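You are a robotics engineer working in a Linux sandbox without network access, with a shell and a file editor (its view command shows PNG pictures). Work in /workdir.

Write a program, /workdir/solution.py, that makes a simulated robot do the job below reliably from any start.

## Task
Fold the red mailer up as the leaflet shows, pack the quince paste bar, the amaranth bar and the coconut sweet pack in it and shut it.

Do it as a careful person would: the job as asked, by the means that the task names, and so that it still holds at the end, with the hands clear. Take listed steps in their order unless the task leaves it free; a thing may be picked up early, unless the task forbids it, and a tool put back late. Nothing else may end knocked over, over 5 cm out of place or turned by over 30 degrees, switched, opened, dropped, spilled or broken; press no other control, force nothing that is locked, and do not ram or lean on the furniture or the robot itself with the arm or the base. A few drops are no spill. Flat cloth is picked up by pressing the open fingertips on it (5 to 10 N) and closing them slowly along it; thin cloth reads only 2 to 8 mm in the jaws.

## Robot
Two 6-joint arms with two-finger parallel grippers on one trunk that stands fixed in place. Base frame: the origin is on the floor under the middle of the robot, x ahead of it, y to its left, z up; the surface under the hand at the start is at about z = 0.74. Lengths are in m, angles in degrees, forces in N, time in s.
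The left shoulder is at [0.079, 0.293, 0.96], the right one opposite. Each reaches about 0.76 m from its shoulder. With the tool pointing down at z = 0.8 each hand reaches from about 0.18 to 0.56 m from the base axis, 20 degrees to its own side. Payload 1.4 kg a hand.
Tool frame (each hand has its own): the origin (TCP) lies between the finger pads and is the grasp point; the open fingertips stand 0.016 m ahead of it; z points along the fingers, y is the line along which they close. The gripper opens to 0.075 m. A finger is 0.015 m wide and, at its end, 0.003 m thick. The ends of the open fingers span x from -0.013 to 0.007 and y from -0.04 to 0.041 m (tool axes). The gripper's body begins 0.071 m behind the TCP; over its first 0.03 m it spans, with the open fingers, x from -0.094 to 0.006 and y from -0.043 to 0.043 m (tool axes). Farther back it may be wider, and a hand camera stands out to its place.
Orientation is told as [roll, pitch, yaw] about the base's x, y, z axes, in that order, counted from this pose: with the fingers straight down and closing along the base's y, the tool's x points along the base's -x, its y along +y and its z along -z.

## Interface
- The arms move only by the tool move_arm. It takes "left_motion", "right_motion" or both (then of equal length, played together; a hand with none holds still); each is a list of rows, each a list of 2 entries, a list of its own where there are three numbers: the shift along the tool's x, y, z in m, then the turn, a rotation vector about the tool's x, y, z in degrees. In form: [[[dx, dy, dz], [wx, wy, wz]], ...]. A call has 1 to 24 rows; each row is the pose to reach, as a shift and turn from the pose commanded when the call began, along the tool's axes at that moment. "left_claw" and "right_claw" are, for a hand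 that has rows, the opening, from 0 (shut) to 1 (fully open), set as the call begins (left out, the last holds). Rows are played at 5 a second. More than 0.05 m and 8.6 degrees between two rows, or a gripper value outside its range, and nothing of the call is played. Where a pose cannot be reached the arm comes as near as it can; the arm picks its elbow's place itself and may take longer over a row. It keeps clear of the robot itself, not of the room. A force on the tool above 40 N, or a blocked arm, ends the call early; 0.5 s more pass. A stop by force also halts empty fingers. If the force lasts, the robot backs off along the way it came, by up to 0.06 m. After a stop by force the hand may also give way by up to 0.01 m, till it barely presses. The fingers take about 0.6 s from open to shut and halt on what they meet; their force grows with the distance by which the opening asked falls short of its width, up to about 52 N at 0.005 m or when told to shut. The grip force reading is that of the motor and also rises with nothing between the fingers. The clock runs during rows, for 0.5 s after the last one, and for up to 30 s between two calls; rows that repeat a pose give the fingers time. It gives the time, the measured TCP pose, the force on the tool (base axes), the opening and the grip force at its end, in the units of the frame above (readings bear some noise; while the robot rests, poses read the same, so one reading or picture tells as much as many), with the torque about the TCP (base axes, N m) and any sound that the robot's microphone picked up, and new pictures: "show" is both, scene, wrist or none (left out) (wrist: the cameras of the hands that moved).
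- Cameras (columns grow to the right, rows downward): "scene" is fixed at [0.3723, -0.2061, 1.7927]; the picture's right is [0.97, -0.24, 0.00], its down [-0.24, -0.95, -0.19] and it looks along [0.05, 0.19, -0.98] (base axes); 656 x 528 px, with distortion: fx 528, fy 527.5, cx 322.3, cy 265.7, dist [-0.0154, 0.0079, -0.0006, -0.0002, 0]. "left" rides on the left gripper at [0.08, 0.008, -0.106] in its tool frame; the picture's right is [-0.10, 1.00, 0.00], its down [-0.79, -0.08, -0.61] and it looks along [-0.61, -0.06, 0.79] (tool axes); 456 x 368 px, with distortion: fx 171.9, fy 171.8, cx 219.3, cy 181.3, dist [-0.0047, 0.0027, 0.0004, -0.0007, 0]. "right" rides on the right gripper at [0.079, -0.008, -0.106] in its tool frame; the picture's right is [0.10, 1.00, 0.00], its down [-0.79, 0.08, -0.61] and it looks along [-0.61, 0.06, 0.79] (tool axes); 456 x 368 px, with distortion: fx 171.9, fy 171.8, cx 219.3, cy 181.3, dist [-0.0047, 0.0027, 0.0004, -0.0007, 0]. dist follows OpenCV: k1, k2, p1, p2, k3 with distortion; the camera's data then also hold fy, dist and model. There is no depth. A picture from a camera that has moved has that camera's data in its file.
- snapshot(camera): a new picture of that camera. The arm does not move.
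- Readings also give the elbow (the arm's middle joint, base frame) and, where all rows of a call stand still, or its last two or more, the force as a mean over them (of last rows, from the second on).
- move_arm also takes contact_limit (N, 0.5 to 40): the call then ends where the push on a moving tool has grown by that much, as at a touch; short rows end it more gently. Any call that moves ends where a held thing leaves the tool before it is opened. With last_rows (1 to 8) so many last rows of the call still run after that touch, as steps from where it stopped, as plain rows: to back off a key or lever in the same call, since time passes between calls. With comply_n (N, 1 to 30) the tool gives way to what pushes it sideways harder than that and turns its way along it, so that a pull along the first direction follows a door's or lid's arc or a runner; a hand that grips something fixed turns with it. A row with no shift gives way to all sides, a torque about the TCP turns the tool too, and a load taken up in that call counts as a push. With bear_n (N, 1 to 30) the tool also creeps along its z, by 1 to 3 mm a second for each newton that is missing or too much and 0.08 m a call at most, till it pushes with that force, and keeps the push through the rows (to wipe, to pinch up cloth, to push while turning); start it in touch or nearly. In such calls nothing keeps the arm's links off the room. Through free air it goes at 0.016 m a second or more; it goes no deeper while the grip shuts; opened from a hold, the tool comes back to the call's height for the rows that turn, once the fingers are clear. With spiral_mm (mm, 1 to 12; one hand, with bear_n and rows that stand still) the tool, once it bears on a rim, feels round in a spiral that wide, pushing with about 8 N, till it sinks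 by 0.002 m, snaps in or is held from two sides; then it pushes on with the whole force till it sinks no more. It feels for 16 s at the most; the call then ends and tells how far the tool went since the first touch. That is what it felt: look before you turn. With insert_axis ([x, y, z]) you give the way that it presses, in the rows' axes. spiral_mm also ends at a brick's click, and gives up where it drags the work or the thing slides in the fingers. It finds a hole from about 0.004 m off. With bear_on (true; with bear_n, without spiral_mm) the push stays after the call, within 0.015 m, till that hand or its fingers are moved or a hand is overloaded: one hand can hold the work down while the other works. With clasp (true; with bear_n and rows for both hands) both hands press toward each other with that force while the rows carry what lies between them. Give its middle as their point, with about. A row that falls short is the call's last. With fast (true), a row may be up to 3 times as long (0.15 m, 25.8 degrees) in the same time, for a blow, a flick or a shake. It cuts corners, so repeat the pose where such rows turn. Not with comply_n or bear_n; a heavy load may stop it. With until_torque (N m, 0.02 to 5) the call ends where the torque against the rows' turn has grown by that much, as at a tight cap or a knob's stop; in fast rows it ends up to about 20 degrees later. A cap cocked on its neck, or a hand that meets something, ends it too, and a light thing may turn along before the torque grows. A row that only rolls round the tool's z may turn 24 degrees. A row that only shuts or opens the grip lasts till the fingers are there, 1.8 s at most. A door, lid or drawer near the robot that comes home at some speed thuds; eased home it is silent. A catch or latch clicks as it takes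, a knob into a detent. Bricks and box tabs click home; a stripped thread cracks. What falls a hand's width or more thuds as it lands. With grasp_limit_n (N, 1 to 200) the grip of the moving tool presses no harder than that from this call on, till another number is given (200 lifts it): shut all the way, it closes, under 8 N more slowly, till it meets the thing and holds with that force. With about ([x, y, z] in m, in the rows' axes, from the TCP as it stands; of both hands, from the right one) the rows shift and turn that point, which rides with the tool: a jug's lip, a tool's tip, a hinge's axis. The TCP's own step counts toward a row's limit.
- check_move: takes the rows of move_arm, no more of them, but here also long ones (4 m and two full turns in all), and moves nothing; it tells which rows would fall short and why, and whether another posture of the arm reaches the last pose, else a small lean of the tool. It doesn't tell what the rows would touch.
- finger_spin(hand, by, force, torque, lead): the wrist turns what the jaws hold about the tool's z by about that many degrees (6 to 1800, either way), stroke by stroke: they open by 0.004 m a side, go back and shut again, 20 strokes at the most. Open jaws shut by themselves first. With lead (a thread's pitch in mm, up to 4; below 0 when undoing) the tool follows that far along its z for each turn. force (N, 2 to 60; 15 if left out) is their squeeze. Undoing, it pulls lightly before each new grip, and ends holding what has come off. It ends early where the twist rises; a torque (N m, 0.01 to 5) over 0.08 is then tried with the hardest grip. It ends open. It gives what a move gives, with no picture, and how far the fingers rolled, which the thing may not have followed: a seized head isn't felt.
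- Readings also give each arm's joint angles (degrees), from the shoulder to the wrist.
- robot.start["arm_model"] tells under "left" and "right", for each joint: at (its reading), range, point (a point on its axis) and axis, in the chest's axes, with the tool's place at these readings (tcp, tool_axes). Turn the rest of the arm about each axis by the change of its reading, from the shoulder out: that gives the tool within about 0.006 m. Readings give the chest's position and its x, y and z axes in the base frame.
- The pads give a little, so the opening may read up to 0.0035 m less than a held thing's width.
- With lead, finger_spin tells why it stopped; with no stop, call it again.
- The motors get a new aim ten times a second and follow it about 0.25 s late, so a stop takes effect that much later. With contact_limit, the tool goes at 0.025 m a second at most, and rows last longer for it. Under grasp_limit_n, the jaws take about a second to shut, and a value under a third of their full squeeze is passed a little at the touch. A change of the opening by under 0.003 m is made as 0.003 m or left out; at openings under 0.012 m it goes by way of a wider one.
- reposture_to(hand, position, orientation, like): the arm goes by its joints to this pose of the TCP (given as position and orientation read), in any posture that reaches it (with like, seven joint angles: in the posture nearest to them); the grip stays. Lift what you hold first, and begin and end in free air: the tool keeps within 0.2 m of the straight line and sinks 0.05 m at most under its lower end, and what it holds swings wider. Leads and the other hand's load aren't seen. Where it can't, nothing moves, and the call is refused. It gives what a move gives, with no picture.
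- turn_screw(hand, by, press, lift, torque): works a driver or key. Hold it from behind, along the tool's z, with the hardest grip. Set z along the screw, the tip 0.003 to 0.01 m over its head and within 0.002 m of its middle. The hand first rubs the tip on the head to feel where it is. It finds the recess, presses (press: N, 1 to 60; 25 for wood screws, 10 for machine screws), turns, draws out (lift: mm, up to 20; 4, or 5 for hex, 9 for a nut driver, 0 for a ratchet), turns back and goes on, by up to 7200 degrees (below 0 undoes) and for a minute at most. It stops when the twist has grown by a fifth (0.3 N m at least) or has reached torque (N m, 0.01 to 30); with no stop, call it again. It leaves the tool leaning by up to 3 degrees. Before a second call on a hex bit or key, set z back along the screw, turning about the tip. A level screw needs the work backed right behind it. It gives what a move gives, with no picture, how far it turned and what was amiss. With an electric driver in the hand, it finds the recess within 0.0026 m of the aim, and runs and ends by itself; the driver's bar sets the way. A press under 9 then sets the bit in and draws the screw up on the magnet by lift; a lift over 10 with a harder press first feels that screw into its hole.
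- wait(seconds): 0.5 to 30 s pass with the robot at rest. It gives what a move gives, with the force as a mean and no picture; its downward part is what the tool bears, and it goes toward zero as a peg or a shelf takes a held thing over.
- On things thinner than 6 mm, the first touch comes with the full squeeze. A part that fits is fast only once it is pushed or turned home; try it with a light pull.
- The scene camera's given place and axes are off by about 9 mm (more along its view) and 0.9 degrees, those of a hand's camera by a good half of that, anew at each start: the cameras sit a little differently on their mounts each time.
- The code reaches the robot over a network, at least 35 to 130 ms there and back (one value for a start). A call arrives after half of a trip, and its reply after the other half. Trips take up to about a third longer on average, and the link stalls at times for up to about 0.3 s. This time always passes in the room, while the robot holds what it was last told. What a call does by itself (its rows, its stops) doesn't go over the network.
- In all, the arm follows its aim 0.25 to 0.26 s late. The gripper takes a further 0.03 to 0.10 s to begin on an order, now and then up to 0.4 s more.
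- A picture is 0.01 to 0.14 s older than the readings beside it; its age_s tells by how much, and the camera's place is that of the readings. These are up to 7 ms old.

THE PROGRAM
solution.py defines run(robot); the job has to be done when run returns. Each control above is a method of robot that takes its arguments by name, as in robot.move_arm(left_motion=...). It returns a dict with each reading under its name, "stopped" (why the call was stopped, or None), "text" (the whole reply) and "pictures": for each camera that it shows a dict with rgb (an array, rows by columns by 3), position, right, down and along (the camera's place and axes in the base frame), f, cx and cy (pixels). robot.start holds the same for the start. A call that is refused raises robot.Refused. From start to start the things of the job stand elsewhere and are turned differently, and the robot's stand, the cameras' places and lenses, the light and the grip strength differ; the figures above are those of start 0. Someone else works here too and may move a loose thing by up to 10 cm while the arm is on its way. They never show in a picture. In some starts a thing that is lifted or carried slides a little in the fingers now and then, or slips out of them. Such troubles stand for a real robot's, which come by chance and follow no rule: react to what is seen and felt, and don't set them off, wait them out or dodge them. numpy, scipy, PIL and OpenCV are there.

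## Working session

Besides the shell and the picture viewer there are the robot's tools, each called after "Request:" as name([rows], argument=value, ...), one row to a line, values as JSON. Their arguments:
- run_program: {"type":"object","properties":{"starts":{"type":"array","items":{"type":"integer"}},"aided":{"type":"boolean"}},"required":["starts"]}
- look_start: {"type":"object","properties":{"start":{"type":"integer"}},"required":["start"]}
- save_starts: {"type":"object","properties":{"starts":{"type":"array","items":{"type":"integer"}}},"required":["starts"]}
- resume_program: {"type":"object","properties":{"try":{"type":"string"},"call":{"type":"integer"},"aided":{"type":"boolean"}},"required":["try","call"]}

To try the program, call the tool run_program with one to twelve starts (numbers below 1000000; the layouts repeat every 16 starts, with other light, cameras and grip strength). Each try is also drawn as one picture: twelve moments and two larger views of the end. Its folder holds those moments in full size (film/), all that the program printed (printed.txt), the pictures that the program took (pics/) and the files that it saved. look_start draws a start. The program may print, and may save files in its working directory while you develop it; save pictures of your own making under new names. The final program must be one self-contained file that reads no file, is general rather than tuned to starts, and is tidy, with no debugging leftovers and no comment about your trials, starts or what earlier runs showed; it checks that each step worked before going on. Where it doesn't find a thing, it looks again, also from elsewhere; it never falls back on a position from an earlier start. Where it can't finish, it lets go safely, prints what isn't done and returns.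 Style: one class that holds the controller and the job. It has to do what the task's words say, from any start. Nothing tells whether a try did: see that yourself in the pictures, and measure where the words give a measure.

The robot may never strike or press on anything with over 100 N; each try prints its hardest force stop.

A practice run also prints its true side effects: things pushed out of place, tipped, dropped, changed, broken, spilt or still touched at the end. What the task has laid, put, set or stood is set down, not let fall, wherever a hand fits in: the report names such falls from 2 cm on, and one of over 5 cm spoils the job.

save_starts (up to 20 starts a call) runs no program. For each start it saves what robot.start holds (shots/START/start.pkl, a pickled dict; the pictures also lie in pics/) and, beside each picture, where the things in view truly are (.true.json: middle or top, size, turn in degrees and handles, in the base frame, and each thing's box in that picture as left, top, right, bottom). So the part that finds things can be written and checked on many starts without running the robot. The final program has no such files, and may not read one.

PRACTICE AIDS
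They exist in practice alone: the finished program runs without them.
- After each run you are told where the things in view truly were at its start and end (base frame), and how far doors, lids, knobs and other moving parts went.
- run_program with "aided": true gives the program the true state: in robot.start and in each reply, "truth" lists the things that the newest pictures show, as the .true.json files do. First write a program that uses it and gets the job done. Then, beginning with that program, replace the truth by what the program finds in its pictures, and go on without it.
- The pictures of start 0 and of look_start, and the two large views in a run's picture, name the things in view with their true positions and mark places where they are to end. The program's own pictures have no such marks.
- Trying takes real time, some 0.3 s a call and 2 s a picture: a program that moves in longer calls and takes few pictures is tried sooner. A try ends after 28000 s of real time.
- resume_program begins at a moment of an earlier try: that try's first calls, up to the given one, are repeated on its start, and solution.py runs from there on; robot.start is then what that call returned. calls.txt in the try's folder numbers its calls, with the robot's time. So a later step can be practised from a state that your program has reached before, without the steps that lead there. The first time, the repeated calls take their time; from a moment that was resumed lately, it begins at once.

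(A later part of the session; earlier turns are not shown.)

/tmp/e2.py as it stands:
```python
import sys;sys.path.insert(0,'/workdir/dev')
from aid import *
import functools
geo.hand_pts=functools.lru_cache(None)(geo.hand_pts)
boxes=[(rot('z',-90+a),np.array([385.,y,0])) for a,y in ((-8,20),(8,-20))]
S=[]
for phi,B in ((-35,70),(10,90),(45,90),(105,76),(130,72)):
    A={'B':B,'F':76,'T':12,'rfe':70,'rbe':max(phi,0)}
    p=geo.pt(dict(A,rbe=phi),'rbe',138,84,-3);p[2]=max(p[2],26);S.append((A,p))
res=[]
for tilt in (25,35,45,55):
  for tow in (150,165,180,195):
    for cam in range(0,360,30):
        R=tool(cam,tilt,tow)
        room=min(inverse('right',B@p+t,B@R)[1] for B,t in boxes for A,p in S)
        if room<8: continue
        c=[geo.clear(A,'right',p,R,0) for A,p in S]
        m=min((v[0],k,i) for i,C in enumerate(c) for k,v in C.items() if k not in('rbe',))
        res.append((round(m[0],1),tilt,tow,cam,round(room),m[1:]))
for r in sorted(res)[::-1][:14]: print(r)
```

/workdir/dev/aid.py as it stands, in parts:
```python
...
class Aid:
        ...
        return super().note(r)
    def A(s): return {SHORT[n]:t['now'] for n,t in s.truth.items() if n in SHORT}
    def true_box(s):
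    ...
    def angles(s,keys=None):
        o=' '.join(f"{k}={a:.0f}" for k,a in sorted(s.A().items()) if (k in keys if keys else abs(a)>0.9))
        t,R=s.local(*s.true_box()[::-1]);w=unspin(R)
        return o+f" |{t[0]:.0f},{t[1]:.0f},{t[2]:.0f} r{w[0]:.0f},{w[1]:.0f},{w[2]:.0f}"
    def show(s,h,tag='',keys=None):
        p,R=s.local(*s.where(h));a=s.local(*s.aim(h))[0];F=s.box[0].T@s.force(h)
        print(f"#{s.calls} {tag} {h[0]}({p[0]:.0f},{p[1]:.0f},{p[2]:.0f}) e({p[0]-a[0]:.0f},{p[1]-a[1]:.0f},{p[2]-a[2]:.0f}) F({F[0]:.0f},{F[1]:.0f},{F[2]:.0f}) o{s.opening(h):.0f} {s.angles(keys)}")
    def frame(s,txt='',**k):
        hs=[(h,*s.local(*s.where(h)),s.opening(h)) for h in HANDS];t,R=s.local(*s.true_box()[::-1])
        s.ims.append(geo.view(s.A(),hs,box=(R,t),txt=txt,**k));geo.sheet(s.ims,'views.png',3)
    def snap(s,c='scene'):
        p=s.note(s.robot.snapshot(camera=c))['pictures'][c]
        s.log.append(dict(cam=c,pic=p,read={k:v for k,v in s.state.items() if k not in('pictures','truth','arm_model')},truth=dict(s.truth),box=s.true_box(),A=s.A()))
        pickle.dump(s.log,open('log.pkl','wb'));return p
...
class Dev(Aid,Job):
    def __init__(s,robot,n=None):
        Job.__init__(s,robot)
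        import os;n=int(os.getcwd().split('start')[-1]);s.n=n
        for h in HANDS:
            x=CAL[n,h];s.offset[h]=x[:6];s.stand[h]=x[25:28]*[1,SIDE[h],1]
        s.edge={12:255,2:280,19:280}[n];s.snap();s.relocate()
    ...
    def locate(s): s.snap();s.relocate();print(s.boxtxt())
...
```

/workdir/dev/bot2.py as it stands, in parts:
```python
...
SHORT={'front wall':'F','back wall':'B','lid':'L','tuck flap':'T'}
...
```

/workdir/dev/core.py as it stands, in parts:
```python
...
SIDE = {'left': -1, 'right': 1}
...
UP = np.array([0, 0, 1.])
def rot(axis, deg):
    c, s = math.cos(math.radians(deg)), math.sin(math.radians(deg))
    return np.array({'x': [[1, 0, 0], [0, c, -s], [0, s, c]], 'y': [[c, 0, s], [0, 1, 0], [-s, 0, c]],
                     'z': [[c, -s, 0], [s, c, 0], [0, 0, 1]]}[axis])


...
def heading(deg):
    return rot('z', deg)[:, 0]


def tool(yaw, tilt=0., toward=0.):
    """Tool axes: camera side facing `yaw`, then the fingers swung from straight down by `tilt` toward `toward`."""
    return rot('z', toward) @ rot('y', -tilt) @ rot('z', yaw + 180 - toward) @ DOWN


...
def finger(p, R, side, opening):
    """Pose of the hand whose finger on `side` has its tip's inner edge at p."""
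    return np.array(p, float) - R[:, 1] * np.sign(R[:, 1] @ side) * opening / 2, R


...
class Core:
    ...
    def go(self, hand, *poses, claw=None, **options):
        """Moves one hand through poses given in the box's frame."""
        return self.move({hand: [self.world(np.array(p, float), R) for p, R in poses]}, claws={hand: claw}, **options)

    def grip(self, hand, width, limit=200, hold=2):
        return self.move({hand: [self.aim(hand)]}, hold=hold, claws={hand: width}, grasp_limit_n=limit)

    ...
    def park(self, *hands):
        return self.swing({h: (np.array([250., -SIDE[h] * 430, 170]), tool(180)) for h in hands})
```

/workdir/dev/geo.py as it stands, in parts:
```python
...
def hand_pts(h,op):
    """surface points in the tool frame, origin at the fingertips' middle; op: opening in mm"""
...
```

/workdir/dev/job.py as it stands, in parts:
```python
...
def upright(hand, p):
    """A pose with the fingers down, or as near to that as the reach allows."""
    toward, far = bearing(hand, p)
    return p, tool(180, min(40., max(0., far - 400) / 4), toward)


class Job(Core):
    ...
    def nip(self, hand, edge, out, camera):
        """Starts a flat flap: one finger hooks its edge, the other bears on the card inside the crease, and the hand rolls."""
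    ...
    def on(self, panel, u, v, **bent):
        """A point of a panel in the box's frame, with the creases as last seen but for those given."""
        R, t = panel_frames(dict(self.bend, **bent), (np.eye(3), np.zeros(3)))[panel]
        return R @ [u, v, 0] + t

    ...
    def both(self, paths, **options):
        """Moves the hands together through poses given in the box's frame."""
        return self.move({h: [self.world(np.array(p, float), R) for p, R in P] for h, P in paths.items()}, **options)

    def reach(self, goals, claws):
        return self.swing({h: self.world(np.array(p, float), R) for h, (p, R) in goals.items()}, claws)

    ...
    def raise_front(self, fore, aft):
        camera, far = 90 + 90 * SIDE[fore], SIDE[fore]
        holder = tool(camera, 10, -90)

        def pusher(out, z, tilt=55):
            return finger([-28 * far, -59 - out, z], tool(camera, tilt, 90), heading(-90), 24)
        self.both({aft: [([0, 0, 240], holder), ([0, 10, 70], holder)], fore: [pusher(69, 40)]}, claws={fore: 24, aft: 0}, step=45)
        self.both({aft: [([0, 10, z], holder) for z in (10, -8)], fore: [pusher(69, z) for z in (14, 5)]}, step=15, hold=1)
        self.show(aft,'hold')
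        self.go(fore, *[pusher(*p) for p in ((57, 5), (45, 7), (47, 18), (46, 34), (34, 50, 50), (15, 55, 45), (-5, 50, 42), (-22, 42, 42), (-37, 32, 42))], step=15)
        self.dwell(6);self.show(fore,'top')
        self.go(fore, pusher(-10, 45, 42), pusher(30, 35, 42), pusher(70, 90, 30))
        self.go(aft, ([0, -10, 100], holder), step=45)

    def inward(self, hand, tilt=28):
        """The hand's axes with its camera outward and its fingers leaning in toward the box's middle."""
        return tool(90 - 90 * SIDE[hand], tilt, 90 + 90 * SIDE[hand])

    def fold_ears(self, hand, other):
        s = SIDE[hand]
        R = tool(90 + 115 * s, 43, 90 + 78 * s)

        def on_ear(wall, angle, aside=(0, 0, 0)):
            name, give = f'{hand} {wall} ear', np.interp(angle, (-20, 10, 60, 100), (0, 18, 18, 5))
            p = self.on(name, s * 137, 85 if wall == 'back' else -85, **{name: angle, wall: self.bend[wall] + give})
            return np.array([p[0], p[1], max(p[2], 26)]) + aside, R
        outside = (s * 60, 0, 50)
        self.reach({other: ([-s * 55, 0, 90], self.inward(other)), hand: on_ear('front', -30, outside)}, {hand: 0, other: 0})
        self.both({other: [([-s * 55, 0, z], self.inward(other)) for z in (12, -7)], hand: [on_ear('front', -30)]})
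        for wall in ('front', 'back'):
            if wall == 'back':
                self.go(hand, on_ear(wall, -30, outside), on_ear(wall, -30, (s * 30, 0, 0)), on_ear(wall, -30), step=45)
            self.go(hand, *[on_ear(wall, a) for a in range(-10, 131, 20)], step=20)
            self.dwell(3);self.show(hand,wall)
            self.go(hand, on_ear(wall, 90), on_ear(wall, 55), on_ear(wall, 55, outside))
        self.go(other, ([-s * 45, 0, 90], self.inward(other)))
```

Request:
resume_program(try="028_start12", call=71, aided=true)

```text
start 12: the program ran to its end; ended at 190 s after 48 calls; force stops 2, the hardest at 51 N; side effects: none; picture: runs/038_start12/film.png
truly, at the start (base frame, m): red mailer middle [0.386, 0.015, 0.741], turned -84.0 degrees; quince paste bar middle [0.333, 0.281, 0.75], turned -149.0 degrees; red mailer inside top [0.39, 0.016, 0.743], turned -84.0 degrees; amaranth bar middle [0.581, 0.278, 0.749], turned 22.0 degrees; coconut sweet pack middle [0.531, -0.208, 0.749], turned -17.0 degrees; red mailer right front ear middle [0.314, -0.115, 0.741], turned to -0.0 degrees (shut 90.0, open 0.0); red mailer right outer wall middle [0.401, -0.112, 0.741], turned to -0.0 degrees (shut 90.0, open 0.0); red mailer right wall top middle [0.404, -0.144, 0.741], turned to 0.0 degrees (shut 90.0, open 0.0); red mailer right inner wall middle [0.408, -0.175, 0.741], turned to 0.0 degrees (shut 90.0, open 0.0); red mailer front wall middle [0.299, 0.005, 0.741], turned to 0.0 degrees (shut 90.0, open 0.0); red mailer right back ear middle [0.486, -0.096, 0.741], turned to 0.0 degrees (shut 90.0, open 0.0); red mailer left front ear middle [0.287, 0.126, 0.741], turned to -0.0 degrees (shut 90.0, open 0.0); red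 mailer left inner wall middle [0.365, 0.206, 0.741], turned to 0.0 degrees (shut 90.0, open 0.0); red mailer left wall top middle [0.369, 0.174, 0.741], turned to 0.0 degrees (shut 90.0, open 0.0); red mailer left outer wall middle [0.372, 0.142, 0.741], turned to -0.0 degrees (shut 90.0, open 0.0); red mailer back wall middle [0.474, 0.025, 0.741], turned to -0.0 degrees (shut 90.0, open 0.0)
truly, at the end (base frame, m): red mailer middle [0.42, 0.02, 0.741], turned -78.0 degrees; quince paste bar middle [0.362, 0.285, 0.75], turned -137.0 degrees; red mailer inside top [0.424, 0.02, 0.743], turned -78.0 degrees; amaranth bar middle [0.581, 0.278, 0.749], turned 22.0 degrees; coconut sweet pack middle [0.558, -0.218, 0.749], turned -44.0 degrees; red mailer left inner wall middle [0.382, 0.207, 0.742], turned to 0.1 degrees (shut 90.0, open 0.0); red mailer left wall top middle [0.389, 0.176, 0.742], turned to 0.1 degrees (shut 90.0, open 0.0); red mailer left front ear middle [0.35, 0.123, 0.772], turned to 39.5 degrees (shut 90.0, open 0.0); red mailer left outer wall middle [0.395, 0.144, 0.742], turned to 0.0 degrees (shut 90.0, open 0.0); red mailer left lid wing middle [0.488, 0.144, 0.853], turned to 0.1 degrees (shut 90.0, open 0.0); red mailer right front ear middle [0.382, -0.112, 0.769], turned to 1.4 degrees (shut 90.0, open 0.0); red mailer left back ear middle [0.444, 0.13, 0.776], turned to 71.5 degrees (shut 90.0, open 0.0); red mailer right inner wall middle [0.459, -0.168, 0.742], turned to 0.2 degrees (shut 90.0, open 0.0); red mailer right wall top middle [0.452, -0.137, 0.742], turned to 0.2 degrees (shut 90.0, open 0.0); red mailer right outer wall middle [0.446, -0.105, 0.742], turned to 0.1 degrees (shut 90.0, open 0.0)
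truly, parts that move: red mailer right front ear turns from 90 (shut) to 0 (open) degrees: -0 at the start, -0.4 to 1.7 on the way, 1.4 at the end; red mailer right outer wall turns from 90 (shut) to 0 (open) degrees: -0 at the start, -0 to 0.1 on the way, 0.1 at the end; red mailer right wall top turns from 90 (shut) to 0 (open) degrees: 0 at the start, 0 to 0.3 on the way, 0.2 at the end; red mailer right inner wall turns from 90 (shut) to 0 (open) degrees: 0 at the start, 0 to 0.2 on the way, 0.2 at the end; red mailer front wall turns from 90 (shut) to 0 (open) degrees: 0 at the start, 0 to 134.3 on the way, 78.3 at the end; red mailer right back ear turns from 90 (shut) to 0 (open) degrees: 0 at the start, -1.8 to 0 on the way, -1.2 at the end; red mailer left front ear turns from 90 (shut) to 0 (open) degrees: -0 at the start, -0.4 to 39.6 on the way, 39.5 at the end; red mailer left inner wall turns from 90 (shut) to 0 (open) degrees: 0 at the start, 0 to 0.1 on the way, 0.1 at the end
#4 mid l(-1,-2,118) e(-1,-1,6) F(-0,1,4) o75 B=115 F=10 L=19 T=11 |-0,0,0 r-0,0,0
#6 top l(-3,18,42) e(-3,-5,13) F(-1,0,5) o0 B=135 F=10 L=12 T=11 lbe=-2 rbe=-2 |0,0,0 r-0,-0,0
box 384,-59 yaw -8.1
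B=77 F=10 L=10 T=11 lbe=-1 rbe=-1 |0,0,0 r0,0,-0
    > the left forearm leant on something, up to 8 N
#11 hold l(-0,8,2) e(-0,-2,10) F(-2,2,9) o0 B=65 F=10 L=22 T=11 lbe=-1 rbe=-1 |0,0,0 r-0,0,-0
    > the left forearm leant on something, up to 8 N
    > the left forearm leant on something, up to 8 N
#13 top r(-32,-22,37) e(-4,-8,-3) F(-1,-5,3) o24 B=64 F=134 L=22 T=11 lbe=-1 rbe=-1 |-1,2,0 r-0,0,-1
    > the left forearm leant on something, up to 8 N
    > the left forearm leant on something, up to 8 N
box 384,-57 yaw -8.9
B=72 F=71 L=10 T=11 lbe=-1 rbe=-1 |0,0,1 r-0,-0,-0
left [-40.  -51.5  38. ] 11 (11, np.float64(22.428872013082085))
#20 pinched l(-42,-52,39) e(-2,-0,1) F(2,-2,0) o3 B=70 F=101 L=10 T=11 lbe=-1 rbe=-1 |-1,3,1 r-0,-0,-0
#21 turned l(-40,-54,37) e(0,-2,-1) F(2,2,-0) o3 B=69 F=101 L=10 T=11 lbe=-1 rbe=-1 |-0,-1,1 r-0,-0,0
box 380,0 yaw -89.8
B=69 F=78 L=10 T=11 lbe=-1 rbe=-1 |0,0,0 r-0,-0,-0
box 380,0 yaw -89.9
    > stopped in row 4 (left hand): the force on the tool passed its limit at 40 N (the readings are from after the stop); the commanded pose is now the measured one
#29 front r(69,-29,31) e(1,1,-0) F(-0,-1,-0) o0 B=68 F=78 L=10 T=11 lbe=-1 rbe=-1 rfe=2 |-23,37,0 r-0,-0,12
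#33 back r(68,34,37) e(1,-1,1) F(0,-1,1) o0 B=68 F=78 L=10 T=11 lbe=-1 rbe=-1 rfe=1 |-23,37,0 r-0,-0,12
box 416,24 yaw -77.4
    > stopped in row 5 (left hand): the force on the tool passed its limit at 51 N (the readings are from after the stop); the commanded pose is now the measured one
#40 front l(-132,-45,25) e(-0,0,-0) F(-1,-2,3) o0 B=68 F=84 L=10 T=11 lbe=-1 lfe=20 rbe=-1 rfe=1 |3,5,0 r-0,0,-2
#44 back l(-67,36,39) e(1,0,3) F(-1,-2,1) o0 B=70 F=78 L=10 T=11 lbe=127 lfe=40 rbe=-1 rfe=1 |5,3,0 r-0,0,-1
box 420,20 yaw -78.5
B=70 F=78 L=8 T=11 lbe=72 lfe=40 rbe=-1 rfe=1 |0,0,1 r-0,0,0
```

```bash
cd /workdir/dev; sed -n 90,100p ../runs/038_start12/calls.txt | tr '\n' ';'; python - <<'E'
s=open('/tmp/e2.py').read()
s=s.replace("(25,35,45,55)","(25,30,35,40,45,50,55)").replace("range(0,360,30)","range(150,300,15)").replace("(150,165,180,195)","(135,150,165,180)")
s=s.replace("        c=[geo","        W=geo.hand_pts('right',0)[0]@R.T+S[0][1];low=W[W[:,0]>215][:,2].min()\n        if low<27: continue\n        c=[geo").replace("m[1:]))","m[1:],round(low)))")
s=s.replace("A={'B':B,","A={'B':B,'L':8,")
exec(s)
E
```

```text
90 132.8 s move_arm;91 134.8 s move_arm;92 139.6 s move_arm;93 141.4 s move_arm;94 141.5 s snapshot;95 143.8 s move_arm;96 143.9 s snapshot;97 145.9 s move_arm;98 147.5 s move_arm;99 149.7 s move_arm;100 153.3 s wait;(np.float64(13.7), 40, 150, 210, 22, ('rfe', 3), 32)
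(np.float64(11.3), 50, 135, 255, 27, ('rfe', 3), 55)
(np.float64(11.0), 45, 150, 225, 34, ('rw', 4), 36)
(np.float64(10.1), 35, 150, 210, 23, ('rw', 4), 38)
(np.float64(10.0), 50, 150, 225, 32, ('rfe', 4), 28)
(np.float64(9.9), 50, 135, 270, 28, ('rw', 0), 61)
(np.float64(9.7), 40, 135, 210, 21, ('rfe', 3), 42)
(np.float64(9.6), 55, 135, 255, 24, ('rfe', 4), 47)
(np.float64(9.4), 35, 165, 195, 9, ('rw', 4), 27)
(np.float64(9.3), 55, 150, 240, 31, ('rw', 4), 37)
(np.float64(9.1), 55, 135, 270, 24, ('rfe', 3), 50)
(np.float64(8.5), 40, 135, 225, 32, ('rfe', 3), 54)
(np.float64(8.3), 45, 135, 255, 31, ('rw', 4), 67)
(np.float64(6.9), 30, 165, 195, 10, ('rw', 4), 35)
```

```bash
cd /workdir; python - <<'E'
s=open('dev/job.py').read()
s=s.replace("R = tool(90 + 115 * s, 43, 90 + 78 * s)","R = tool(90 + 125 * s, 42, 90 + 60 * s)")
s=s.replace("self.both({other: [([-s * 55, 0, z], self.inward(other)) for z in (12, -7)], hand: [on_ear('front', -30)]})","self.both({other: [([-s * 55, 0, z], self.inward(other)) for z in (15, 5, -4)], hand: [on_ear('front', -30)]});self.show(other,'hold')")
s=s.replace("holder = tool(camera, 10, -90)","holder = tool(camera)").replace("([0, 10, 70], holder)","([0, 5, 70], holder)").replace("[([0, 10, z], holder) for z in (10, -8)]","[([0, 5, z], holder) for z in (10, -6)]").replace("(15, 55, 45), (-5, 50, 42), (-22, 42, 42), (-37, 32, 42)","(15, 55, 48), (-5, 50, 48), (-22, 42, 48), (-37, 32, 48)")
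s+='''
    def beside(self, hand, u, z, tilt, opening, lean=26, v=-10):
        """The pose that has the tip of the hand's outer finger at (u, z), the jaws across a side wall."""
        s = SIDE[hand]
        return finger([s * u, v, z], tool(270, tilt, 90 + 90 * s) @ rot('y', -lean), [s, 0, -.5], opening)

    def crease_side(self, hand, other):
        s, holder = SIDE[hand], self.inward(other)

        def at(u, z, tilt=55, opening=30, lean=26):
            return self.beside(hand, u, z, tilt, opening, lean, -5)

        def around(u, z, radius, angle, lean=26):
            return at(*(np.array([u, z]) + radius * heading(angle)[:2]), lean=lean)
        self.reach({other: ([-s * 55, 0, 90], holder), hand: at(232, 40, lean=0)}, {hand: 30, other: 0})
        self.both({other: [([-s * 55, 0, z], holder) for z in (15, 5, -5)], hand: [at(232, z, lean=0) for z in (14, 5)]}, hold=1)
        self.go(hand, at(220, 5, lean=0), at(205, 7, lean=0), around(98, 0, 106, 12, 0), *[around(98, 0, 105, a, min(26, a / 2)) for a in (30, 50, 70, 90)], step=20)
        self.show(hand,'up');self.frame(az=-90)
        self.go(hand, *[around(90, 58, 44, a) for a in (120, 145, 170)], step=15)
        self.show(hand,'over');self.frame(az=-90)
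        self.go(hand, at(70, 98), at(120, 100), at(165, 80))
        self.show(hand,'off')
'''
open('dev/job.py','w').write(s)
E
cat > solution.py <<'E'
import sys,time
sys.path.insert(0,'/workdir/dev')
from aid import *
def run(robot):
    b=Dev(robot)
    b.fold_ears('right','left');b.locate()
    b.fold_ears('left','right')
    b.park('left','right');b.locate();print(b.angles())
    if min(b.A()[k] for k in ('lfe','rfe','lbe','rbe'))<50: return
    b.reach({'right':([187,0,50],tool(270))},{'right':75})
    for k in range(3):
        b.nip('right',(219.5,0),0,270);b.locate();print(b.angles(['ro','rt','ri']))
        if b.A()['ri']+b.A()['rt']>8: break
    b.crease_side('right','left')
E
```

```text
(no output)
```

Request:
resume_program(try="038_start12", call=95, aided=true)

```text
start 12: the program crashed; ended at 144 s after 1 calls; force stops 0; side effects: none; picture: runs/039_start12/film.png
truly, at the start (base frame, m): red mailer middle [0.386, 0.015, 0.741], turned -84.0 degrees; quince paste bar middle [0.333, 0.281, 0.75], turned -149.0 degrees; red mailer inside top [0.39, 0.016, 0.743], turned -84.0 degrees; amaranth bar middle [0.581, 0.278, 0.749], turned 22.0 degrees; coconut sweet pack middle [0.531, -0.208, 0.749], turned -17.0 degrees; red mailer right front ear middle [0.314, -0.115, 0.741], turned to -0.0 degrees (shut 90.0, open 0.0); red mailer right outer wall middle [0.401, -0.112, 0.741], turned to -0.0 degrees (shut 90.0, open 0.0); red mailer right wall top middle [0.404, -0.144, 0.741], turned to 0.0 degrees (shut 90.0, open 0.0); red mailer right inner wall middle [0.408, -0.175, 0.741], turned to 0.0 degrees (shut 90.0, open 0.0); red mailer front wall middle [0.299, 0.005, 0.741], turned to 0.0 degrees (shut 90.0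, open 0.0); red mailer right back ear middle [0.486, -0.096, 0.741], turned to 0.0 degrees (shut 90.0, open 0.0); red mailer left front ear middle [0.287, 0.126, 0.741], turned to -0.0 degrees (shut 90.0, open 0.0); red mailer left inner wall middle [0.365, 0.206, 0.741], turned to 0.0 degrees (shut 90.0, open 0.0); red mailer left wall top middle [0.369, 0.174, 0.741], turned to 0.0 degrees (shut 90.0, open 0.0); red mailer left outer wall middle [0.372, 0.142, 0.741], turned to -0.0 degrees (shut 90.0, open 0.0); red mailer back wall middle [0.474, 0.025, 0.741], turned to -0.0 degrees (shut 90.0, open 0.0)
truly, at the end (base frame, m): red mailer middle [0.38, 0.0, 0.741], turned -90.0 degrees; quince paste bar middle [0.333, 0.281, 0.75], turned -149.0 degrees; red mailer inside top [0.384, 0.0, 0.743], turned -90.0 degrees; amaranth bar middle [0.581, 0.278, 0.749], turned 22.0 degrees; coconut sweet pack middle [0.558, -0.218, 0.749], turned -44.0 degrees; red mailer left inner wall middle [0.379, 0.192, 0.742], turned to -0.0 degrees (shut 90.0, open 0.0); red mailer right inner wall middle [0.381, -0.191, 0.742], turned to 0.2 degrees (shut 90.0, open 0.0); red mailer left wall top middle [0.379, 0.16, 0.742], turned to -0.0 degrees (shut 90.0, open 0.0); red mailer left front ear middle [0.315, 0.121, 0.769], turned to -0.4 degrees (shut 90.0, open 0.0); red mailer right wall top middle [0.38, -0.16, 0.742], turned to 0.2 degrees (shut 90.0, open 0.0); red mailer right front ear middle [0.316, -0.121, 0.769], turned to -0.4 degrees (shut 90.0, open 0.0); red mailer left outer wall middle [0.379, 0.128, 0.742], turned to 0.2 degrees (shut 90.0, open 0.0); red mailer right outer wall middle [0.38, -0.127, 0.742], turned to 0.0 degrees (shut 90.0, open 0.0);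 red mailer left lid wing middle [0.47, 0.109, 0.853], turned to 0.1 degrees (shut 90.0, open 0.0); red mailer left back ear middle [0.449, 0.122, 0.767], turned to -1.3 degrees (shut 90.0, open 0.0); red mailer right lid wing middle [0.471, -0.108, 0.853], turned to 0.5 degrees (shut 90.0, open 0.0)
truly, parts that move: red mailer right front ear turns from 90 (shut) to 0 (open) degrees: -0 at the start, -0.4 to 0.2 on the way, -0.4 at the end; red mailer right outer wall turns from 90 (shut) to 0 (open) degrees: -0 at the start, -0 to 0.1 on the way, 0 at the end; red mailer right wall top turns from 90 (shut) to 0 (open) degrees: 0 at the start, 0 to 0.3 on the way, 0.2 at the end; red mailer right inner wall turns from 90 (shut) to 0 (open) degrees: 0 at the start, 0 to 0.2 on the way, 0.2 at the end; red mailer front wall turns from 90 (shut) to 0 (open) degrees: 0 at the start, 0 to 134.3 on the way, 78.4 at the end; red mailer right back ear turns from 90 (shut) to 0 (open) degrees: 0 at the start, -1.8 to 0 on the way, -1.3 at the end; red mailer left front ear turns from 90 (shut) to 0 (open) degrees: -0 at the start, -0.4 to 0.3 on the way, -0.4 at the end; red mailer left inner wall turns from 90 (shut) to 0 (open) degrees: 0 at the start, 0 to 0 on the way, -0 at the end
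Traceback (most recent call last):
  File "solution.py", line 6, in run
    b.fold_ears('right','left');b.locate()
    ~~~~~~~~~~~^^^^^^^^^^^^^^^^
  File "/workdir/dev/job.py", line 164, in fold_ears
    self.reach({other: ([-s * 55, 0, 90], self.inward(other)), hand: on_ear('front', -30, outside)}, {hand: 0, other: 0})
                                                                     ~~~~~~^^^^^^^^^^^^^^^^^^^^^^^
  File "/workdir/dev/job.py", line 161, in on_ear
    p = self.on(name, s * 137, 85 if wall == 'back' else -85, **{name: angle, wall: self.bend[wall] + give})
                                                                                    ~~~~~~~~~^^^^^^
KeyError: 'front'
```

```bash
cd /workdir; python - <<'E'
s=open('/workdir/dev/aid.py').read()
s=s.replace("def __init__(s,robot,n=None):\n        Job","def __init__(s,robot,**A0):\n        s.A0=A0\n        Job")
s=s.replace("def A(s): return {SHORT[n]:t['now'] for n,t in s.truth.items() if n in SHORT}","A0={}\n    def A(s): return dict({k:0. for k in SHORT.values()},**s.A0)|{SHORT[n]:t['now'] for n,t in s.truth.items() if n in SHORT}")
open('/workdir/dev/aid.py','w').write(s)
E
sed -i 's/b=Dev(robot)/b=Dev(robot,F=78,B=69,L=10,T=11)/' solution.py
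```

```text
(no output)
```

Request:
resume_program(try="038_start12", call=95, aided=true)

```text
start 12: the program ran to its end; ended at 228 s after 48 calls; force stops 0; side effects: sweets box left inner is still touched; sweets box left dust is still touched; picture: runs/040_start12/film.png
truly, at the start (base frame, m): red mailer middle [0.386, 0.015, 0.741], turned -84.0 degrees; quince paste bar middle [0.333, 0.281, 0.75], turned -149.0 degrees; red mailer inside top [0.39, 0.016, 0.743], turned -84.0 degrees; amaranth bar middle [0.581, 0.278, 0.749], turned 22.0 degrees; coconut sweet pack middle [0.531, -0.208, 0.749], turned -17.0 degrees; red mailer right front ear middle [0.314, -0.115, 0.741], turned to -0.0 degrees (shut 90.0, open 0.0); red mailer right outer wall middle [0.401, -0.112, 0.741], turned to -0.0 degrees (shut 90.0, open 0.0); red mailer right wall top middle [0.404, -0.144, 0.741], turned to 0.0 degrees (shut 90.0, open 0.0); red mailer right inner wall middle [0.408, -0.175, 0.741], turned to 0.0 degrees (shut 90.0, open 0.0); red mailer front wall middle [0.299, 0.005, 0.741], turned to 0.0 degrees (shut 90.0, open 0.0); red mailer right back ear middle [0.486, -0.096, 0.741], turned to 0.0 degrees (shut 90.0, open 0.0); red mailer left front ear middle [0.287, 0.126, 0.741], turned to -0.0 degrees (shut 90.0, open 0.0); red mailer left inner wall middle [0.365, 0.206, 0.741], turned to 0.0 degrees (shut 90.0, open 0.0); red mailer left wall top middle [0.369, 0.174, 0.741], turned to 0.0 degrees (shut 90.0, open 0.0); red mailer left outer wall middle [0.372, 0.142, 0.741], turned to -0.0 degrees (shut 90.0, open 0.0); red mailer back wall middle [0.474, 0.025, 0.741], turned to -0.0 degrees (shut 90.0, open 0.0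)
truly, at the end (base frame, m): red mailer middle [0.264, -0.104, 0.745], turned -49.0 degrees; quince paste bar middle [0.332, 0.283, 0.75], turned -152.0 degrees; red mailer inside top [0.267, -0.102, 0.747], turned -49.0 degrees; amaranth bar middle [0.581, 0.278, 0.749], turned 22.0 degrees; coconut sweet pack middle [0.558, -0.218, 0.749], turned -44.0 degrees; red mailer left back ear middle [0.219, -0.006, 0.767], turned to 73.6 degrees (shut 90.0, open 0.0); red mailer right lid wing middle [0.354, -0.16, 0.869], turned to -1.3 degrees (shut 90.0, open 0.0); red mailer left lid wing middle [0.211, 0.002, 0.854], turned to 4.9 degrees (shut 90.0, open 0.0); red mailer right back ear middle [0.352, -0.16, 0.78], turned to 74.0 degrees (shut 90.0, open 0.0); red mailer left outer wall middle [0.181, -0.008, 0.737], turned to -0.1 degrees (shut 90.0, open 0.0); red mailer left wall top middle [0.159, 0.016, 0.734], turned to -0.7 degrees (shut 90.0, open 0.0); red mailer left front ear middle [0.164, -0.055, 0.768], turned to 77.4 degrees (shut 90.0, open 0.0); red mailer left inner wall middle [0.139, 0.04, 0.732], turned to -0.7 degrees (shut 90.0, open 0.0); red mailer right outer wall middle [0.347, -0.2, 0.753], turned to -0.8 degrees (shut 90.0, open 0.0); red mailer back wall middle [0.304, -0.066, 0.778], turned to 92.4 degrees (shut 90.0, open 0.0); red mailer lid middle [0.283, -0.078, 0.86], turned to 14.2 degrees (shut 90.0, open 0.0)
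truly, parts that move: red mailer right front ear turns from 90 (shut) to 0 (open) degrees: -0 at the start, -0.4 to 134.3 on the way, 75.6 at the end; red mailer right outer wall turns from 90 (shut) to 0 (open) degrees: -0 at the start, -2.2 to 2.5 on the way, -0.8 at the end; red mailer right wall top turns from 90 (shut) to 0 (open) degrees: 0 at the start, -0.9 to 1.2 on the way, -0.9 at the end; red mailer right inner wall turns from 90 (shut) to 0 (open) degrees: 0 at the start, -0.8 to 0.6 on the way, -0.8 at the end; red mailer front wall turns from 90 (shut) to 0 (open) degrees: 0 at the start, 0 to 92.5 on the way, 78.5 at the end; red mailer right back ear turns from 90 (shut) to 0 (open) degrees: 0 at the start, -1.3 to 131.6 on the way, 74 at the end; red mailer left front ear turns from 90 (shut) to 0 (open) degrees: -0 at the start, -0.4 to 136.9 on the way, 77.4 at the end; red mailer left inner wall turns from 90 (shut) to 0 (open) degrees: 0 at the start, -4.3 to 0.1 on the way, -0.7 at the end
) e(0,-2,-0) F(1,-2,1) o0 B=70 F=73 L=10 T=11 lbe=-1 rbe=132 rfe=76 |0,1,0 r0,-0,0
box 380,-0 yaw -89.8
#14 hold r(54,-2,3) e(-1,-2,7) F(7,-5,23) o0 B=70 F=73 L=7 T=11 lbe=-1 rbe=74 rfe=76 |-0,0,0 r-0,-0,-0
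#16 front l(-67,-34,35) e(1,-1,1) F(-1,1,0) o0 B=70 F=72 L=7 T=11 lbe=-1 lfe=137 rbe=74 rfe=76 |-0,0,1 r0,-0,-0
#20 back l(-66,29,35) e(2,-5,1) F(-1,-1,1) o0 B=71 F=72 L=7 T=11 lbe=131 lfe=78 rbe=74 rfe=76 |-0,0,0 r-0,-0,-0
box 380,0 yaw -89.8
B=71 F=72 L=7 T=11 lbe=74 lfe=78 rbe=74 rfe=76 |0,0,1 r-0,0,0
#27 press r(183,-3,-2) e(6,-3,11) F(1,-0,30) o74 B=69 F=72 L=7 T=11 lbe=74 lfe=77 rbe=74 rfe=76 |-7,-0,0 r-0,-0,1
#28 shut r(182,-4,-2) e(7,-4,11) F(4,1,29) o71 B=69 F=72 L=8 T=11 lbe=74 lfe=77 rbe=74 rfe=76 |-5,-0,0 r-0,0,1
    > the right forearm leant on something, up to 15 N
#29 rolled r(162,5,14) e(3,5,12) F(4,-0,16) o45 B=35 F=72 L=24 T=11 lbe=74 lfe=77 rbe=82 rfe=75 rt=1 rw=8 |20,-87,1 r-0,0,35
    > the right forearm leant on something, up to 12 N
box 292,-18 yaw -54.0
ri=0 ro=-0 rt=1 |0,0,1 r-0,0,0
#33 press r(183,-1,-1) e(6,-1,11) F(4,-0,24) o74 B=55 F=72 L=9 T=11 lbe=74 lfe=77 rbe=74 rfe=75 rt=1 |-4,-1,0 r-0,0,0
#34 shut r(179,-3,-2) e(4,-3,11) F(4,2,25) o67 B=55 F=72 L=9 T=11 lbe=74 lfe=77 rbe=74 rfe=75 rt=1 |-3,-1,0 r-0,-0,0
    > the right forearm leant on something, up to 23 N
#35 rolled r(161,6,12) e(2,6,9) F(2,-0,18) o39 B=51 F=92 L=20 T=10 lbe=74 lfe=77 rbe=81 rfe=75 rw=2 |-9,-21,1 r0,-0,14
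    > the right forearm leant on something, up to 21 N
box 280,-16 yaw -41.3
ri=0 ro=0 rt=1 |0,0,1 r-0,0,0
#39 press r(183,-1,-1) e(6,-1,11) F(4,-0,23) o74 B=63 F=79 L=10 T=11 lbe=74 lfe=77 rbe=74 rfe=76 |-2,-0,1 r-0,0,0
#40 shut r(180,-1,-1) e(6,-1,12) F(4,2,22) o68 B=63 F=79 L=10 T=11 lbe=74 lfe=77 rbe=74 rfe=76 rt=1 |-2,-0,1 r-0,0,-0
#41 rolled r(180,-1,29) e(21,-1,27) F(4,-5,35) o46 B=61 F=79 L=9 T=11 lbe=74 lfe=77 rbe=76 rfe=76 ro=2 rw=-1 |-2,1,6 r-6,0,-0
box 279,-12 yaw -42.1
ri=-1 ro=1 rt=-1 |0,0,1 r-0,0,0
    > left hand out of reach, approached as far as the arm can: row 2 (row 2: the arm would meet the robot's body; short by 0.009 m and 0.0 degrees)
#46 up r(88,-8,118) e(-1,-3,1) F(3,2,-1) o30 B=89 F=78 L=12 T=12 lbe=74 lfe=77 lw=3 rbe=74 rfe=76 ro=-1 rw=-1 |57,-88,6 r6,-6,-8
#47 over r(44,-2,90) e(6,3,13) F(16,-6,22) o29 B=92 F=78 L=21 T=12 lbe=74 lfe=78 li=-4 lt=-5 lw=7 rbe=74 rfe=76 ro=-1 rw=-1 |46,-76,1 r1,-1,-6
#48 off r(155,-7,95) e(-2,-2,3) F(-5,-3,2) o30 B=92 F=78 L=14 T=12 lbe=74 lfe=77 lw=5 rbe=74 rfe=76 rw=-1 |50,-78,4 r4,-4,-7
```

```bash
cd /workdir
python - <<'E'
s=open('dev/job.py').read()
a=s.index("    def crease_side")
s=s[:a]+'''    def take_front(self, hand):
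        """Pinches the front wall on the hand's own side and holds it upright."""
        s, R = SIDE[hand], self.inward(hand)
        top = self.on('front', s * 55, -117)
        self.go(hand, (top + 25 * UP, R), claw=36, step=45, grasp_limit_n=200)
        self.go(hand, ([s * 55, (top[1] - 59) / 2, 35], R), ([s * 55, -61, 35], R))
        self.go(hand, ([s * 55, -59, 35], R), claw=0, hold=3)

    def crease_side(self, hand, other):
        s, holder = SIDE[hand], self.inward(other)

        def at(u, z, tilt=55, opening=30, lean=26):
            return self.beside(hand, u, z, tilt, opening, lean, -10 - (26 - lean))

        def around(u, z, radius, angle, lean=26):
            return at(*(np.array([u, z]) + radius * heading(angle)[:2]), lean=lean)
        self.reach({other: ([-s * 55, -75, 110], holder), hand: at(238, 40, lean=0)}, {hand: 30, other: 36})
        self.take_front(other);self.show(other,'pinch')
        self.both({other: [([-s * 55, -59, 60], holder)], hand: [at(238, 8, lean=0)]}, step=20, hold=1);self.show(other,'lift')
        self.go(hand, at(203, 8, lean=0), step=15);self.show(hand,'under')
        self.go(other, ([-s * 55, -59, 32], holder), step=15)
        self.go(hand, around(98, 0, 106, 12, 0), *[around(98, 0, 105, a, min(26, a / 2)) for a in (30, 50, 70, 90)], step=20)
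        self.show(hand,'up');self.frame(az=-90)
        self.go(hand, *[around(90, 58, 44, a) for a in (120, 145, 170)], step=15)
        self.show(hand,'over');self.frame(az=-90)
        self.go(hand, at(70, 98), at(120, 100), at(168, 80))
        self.show(hand,'off')

    def roll_side(self, hand):
        def at(*args):
            return self.beside(hand, *args)
        self.go(hand, at(168, 75, 75, 75), at(165, 48, 75, 75), claw=75)
        self.frame(az=-90)
        self.go(hand, at(99, 48, 75, 75), step=20);self.show(hand,'backed');self.frame(az=-90)
        self.go(hand, at(99, 48, 68, 52), at(99, 48, 0, 52), claw=52);self.show(hand,'rolled');self.frame(az=-90)
        self.go(hand, at(99, 35, 0, 40), claw=40, step=8);self.show(hand,'down')
        self.go(hand, at(99, 22, 0, 24), claw=24, step=8);self.show(hand,'down');self.frame(az=-90)
'''
open('dev/job.py','w').write(s)
E
cat > solution.py <<'E'
import sys,time
sys.path.insert(0,'/workdir/dev')
from aid import *
def run(robot):
    b=Dev(robot,F=72,B=71,L=7,T=11)
    K=['F','B','ro','rt','ri','rfe','rbe'];sh=b.show;b.show=lambda h,t='':sh(h,t,K)
    b.crease_side('right','left')
    b.roll_side('right');b.snap('right');b.snap('left')
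    b.go('right',b.beside('right',99,18,0,10),claw=0,grasp_limit_n=15,hold=5);b.show('right','15N');b.snap('left')
    b.grip('right',0,200,4);b.show('right','52N');b.snap('left');b.snap()
    b.grip('right',50,200,4);b.show('right','open');b.snap('left');b.snap()
E
```

```text
(no output)
```

Request:
resume_program(try="040_start12", call=118, aided=true)

```text
start 12: the program ran to its end; ended at 220 s after 26 calls; force stops 2, the hardest at 53 N; side effects: sweets box front is still touched; sweets box right inner is still touched; picture: runs/041_start12/film.png
truly, at the start (base frame, m): red mailer middle [0.386, 0.015, 0.741], turned -84.0 degrees; quince paste bar middle [0.333, 0.281, 0.75], turned -149.0 degrees; red mailer inside top [0.39, 0.016, 0.743], turned -84.0 degrees; amaranth bar middle [0.581, 0.278, 0.749], turned 22.0 degrees; coconut sweet pack middle [0.531, -0.208, 0.749], turned -17.0 degrees; red mailer right front ear middle [0.314, -0.115, 0.741], turned to -0.0 degrees (shut 90.0, open 0.0); red mailer right outer wall middle [0.401, -0.112, 0.741], turned to -0.0 degrees (shut 90.0, open 0.0); red mailer right wall top middle [0.404, -0.144, 0.741], turned to 0.0 degrees (shut 90.0, open 0.0); red mailer right inner wall middle [0.408, -0.175, 0.741], turned to 0.0 degrees (shut 90.0, open 0.0); red mailer front wall middle [0.299, 0.005, 0.741], turned to 0.0 degrees (shut 90.0, open 0.0); red mailer right back ear middle [0.486, -0.096, 0.741], turned to 0.0 degrees (shut 90.0, open 0.0); red mailer left front ear middle [0.287, 0.126, 0.741], turned to -0.0 degrees (shut 90.0, open 0.0); red mailer left inner wall middle [0.365, 0.206, 0.741], turned to 0.0 degrees (shut 90.0, open 0.0); red mailer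 left wall top middle [0.369, 0.174, 0.741], turned to 0.0 degrees (shut 90.0, open 0.0); red mailer left outer wall middle [0.372, 0.142, 0.741], turned to -0.0 degrees (shut 90.0, open 0.0); red mailer back wall middle [0.474, 0.025, 0.741], turned to -0.0 degrees (shut 90.0, open 0.0)
truly, at the end (base frame, m): red mailer middle [0.39, 0.003, 0.741], turned -89.0 degrees; quince paste bar middle [0.333, 0.281, 0.75], turned -149.0 degrees; red mailer inside top [0.394, 0.003, 0.743], turned -89.0 degrees; amaranth bar middle [0.581, 0.278, 0.749], turned 22.0 degrees; coconut sweet pack middle [0.558, -0.218, 0.749], turned -44.0 degrees; red mailer right inner wall middle [0.392, -0.07, 0.791], turned to 96.2 degrees (shut 90.0, open 0.0); red mailer right wall top middle [0.392, -0.096, 0.803], turned to 27.0 degrees (shut 90.0, open 0.0); red mailer right front ear middle [0.358, -0.093, 0.77], turned to 89.4 degrees (shut 90.0, open 0.0); red mailer right outer wall middle [0.392, -0.096, 0.771], turned to 88.6 degrees (shut 90.0, open 0.0); red mailer left front ear middle [0.354, 0.103, 0.77], turned to 77.3 degrees (shut 90.0, open 0.0); red mailer front wall middle [0.331, 0.002, 0.77], turned to 88.0 degrees (shut 90.0, open 0.0); red mailer right back ear middle [0.436, -0.092, 0.776], turned to 89.0 degrees (shut 90.0, open 0.0); red mailer left outer wall middle [0.388, 0.13, 0.742], turned to 0.5 degrees (shut 90.0, open 0.0); red mailer left back ear middle [0.433, 0.106, 0.776], turned to 74.0 degrees (shut 90.0, open 0.0); red mailer back wall middle [0.459, 0.004, 0.769], turned to 71.1 degrees (shut 90.0, open 0.0); red mailer right lid wing middle [0.481, -0.104, 0.854], turned to 0.5 degrees (shut 90.0, open 0.0)
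truly, parts that move: red mailer right front ear turns from 90 (shut) to 0 (open) degrees: -0 at the start, -0.4 to 134.3 on the way, 89.4 at the end; red mailer right outer wall turns from 90 (shut) to 0 (open) degrees: -0 at the start, -0.1 to 90.5 on the way, 88.6 at the end; red mailer right wall top turns from 90 (shut) to 0 (open) degrees: 0 at the start, 0 to 50.6 on the way, 27 at the end; red mailer right inner wall turns from 90 (shut) to 0 (open) degrees: 0 at the start, 0 to 110.7 on the way, 96.2 at the end; red mailer front wall turns from 90 (shut) to 0 (open) degrees: 0 at the start, 0 to 89.6 on the way, 88 at the end; red mailer right back ear turns from 90 (shut) to 0 (open) degrees: 0 at the start, -1.3 to 131.6 on the way, 89 at the end; red mailer left front ear turns from 90 (shut) to 0 (open) degrees: -0 at the start, -0.4 to 136.9 on the way, 77.3 at the end; red mailer left inner wall turns from 90 (shut) to 0 (open) degrees: 0 at the start, 0 to 0 on the way, 0 at the end
#5 pinch l(-53,-58,39) e(2,1,4) F(-1,-2,2) o3 B=70 F=89 rbe=74 rfe=76 ri=0 ro=-0 rt=0 |1,2,1 r-0,-0,-1
#6 lift l(-54,-59,62) e(1,0,2) F(-0,1,-1) o3 B=70 F=78 rbe=74 rfe=76 ri=0 ro=0 rt=0 |-0,-1,12 r-11,0,-1
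#7 under r(197,-36,17) e(2,-0,-3) F(1,3,-2) o30 B=70 F=78 rbe=74 rfe=76 ri=0 ro=0 rt=0 |-0,-1,12 r-11,0,-1
#9 up r(92,-9,114) e(3,1,-3) F(1,1,-3) o30 B=70 F=88 rbe=88 rfe=89 ri=6 ro=85 rt=7 |-1,9,0 r-0,-0,1
#10 over r(39,-5,81) e(1,5,3) F(3,-1,4) o30 B=70 F=88 rbe=99 rfe=90 ri=38 ro=90 rt=51 |-1,9,0 r0,-0,0
#11 off r(161,-8,91) e(2,2,-2) F(-1,-2,1) o30 B=70 F=88 rbe=74 rfe=83 ri=15 ro=41 rt=24 |-1,9,0 r0,-0,0
#13 backed r(92,-7,83) e(3,3,-1) F(3,-1,3) o75 B=70 F=88 rbe=93 rfe=90 ri=15 ro=90 rt=24 |-1,9,0 r0,-0,0
#14 rolled r(72,-3,49) e(-1,7,1) F(2,-2,3) o52 B=69 F=88 rbe=94 rfe=90 ri=79 ro=90 rt=33 |-2,9,0 r0,0,1
#15 down r(79,-3,43) e(-0,7,8) F(2,-5,25) o40 B=69 F=88 rbe=92 rfe=91 ri=98 ro=90 rt=24 |-2,9,0 r0,0,1
    > stopped in row 2 (right hand): the force on the tool passed its limit at 53 N (the readings are from after the stop); the commanded pose is now the measured one
#16 down r(81,-1,44) e(0,0,0) F(6,-7,17) o34 B=70 F=88 rbe=90 rfe=90 ri=109 ro=90 rt=17 |-2,10,0 r-0,0,1
    > stopped in row 2 (right hand): the force on the tool passed its limit at 50 N (the readings are from after the stop); the commanded pose is now the measured one
#19 15N r(80,-1,45) e(0,0,0) F(4,-6,13) o35 B=70 F=88 rbe=91 rfe=90 ri=106 ro=90 rt=18 |-2,10,1 r0,0,1
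#21 52N r(81,-1,45) e(1,-0,-0) F(5,-5,14) o31 B=71 F=88 rbe=90 rfe=90 ri=111 ro=90 rt=18 |-2,10,0 r0,0,1
#24 open r(79,1,43) e(-1,1,-2) F(1,-1,6) o50 B=71 F=88 rbe=89 rfe=89 ri=96 ro=89 rt=27 |-2,10,0 r0,0,1
```

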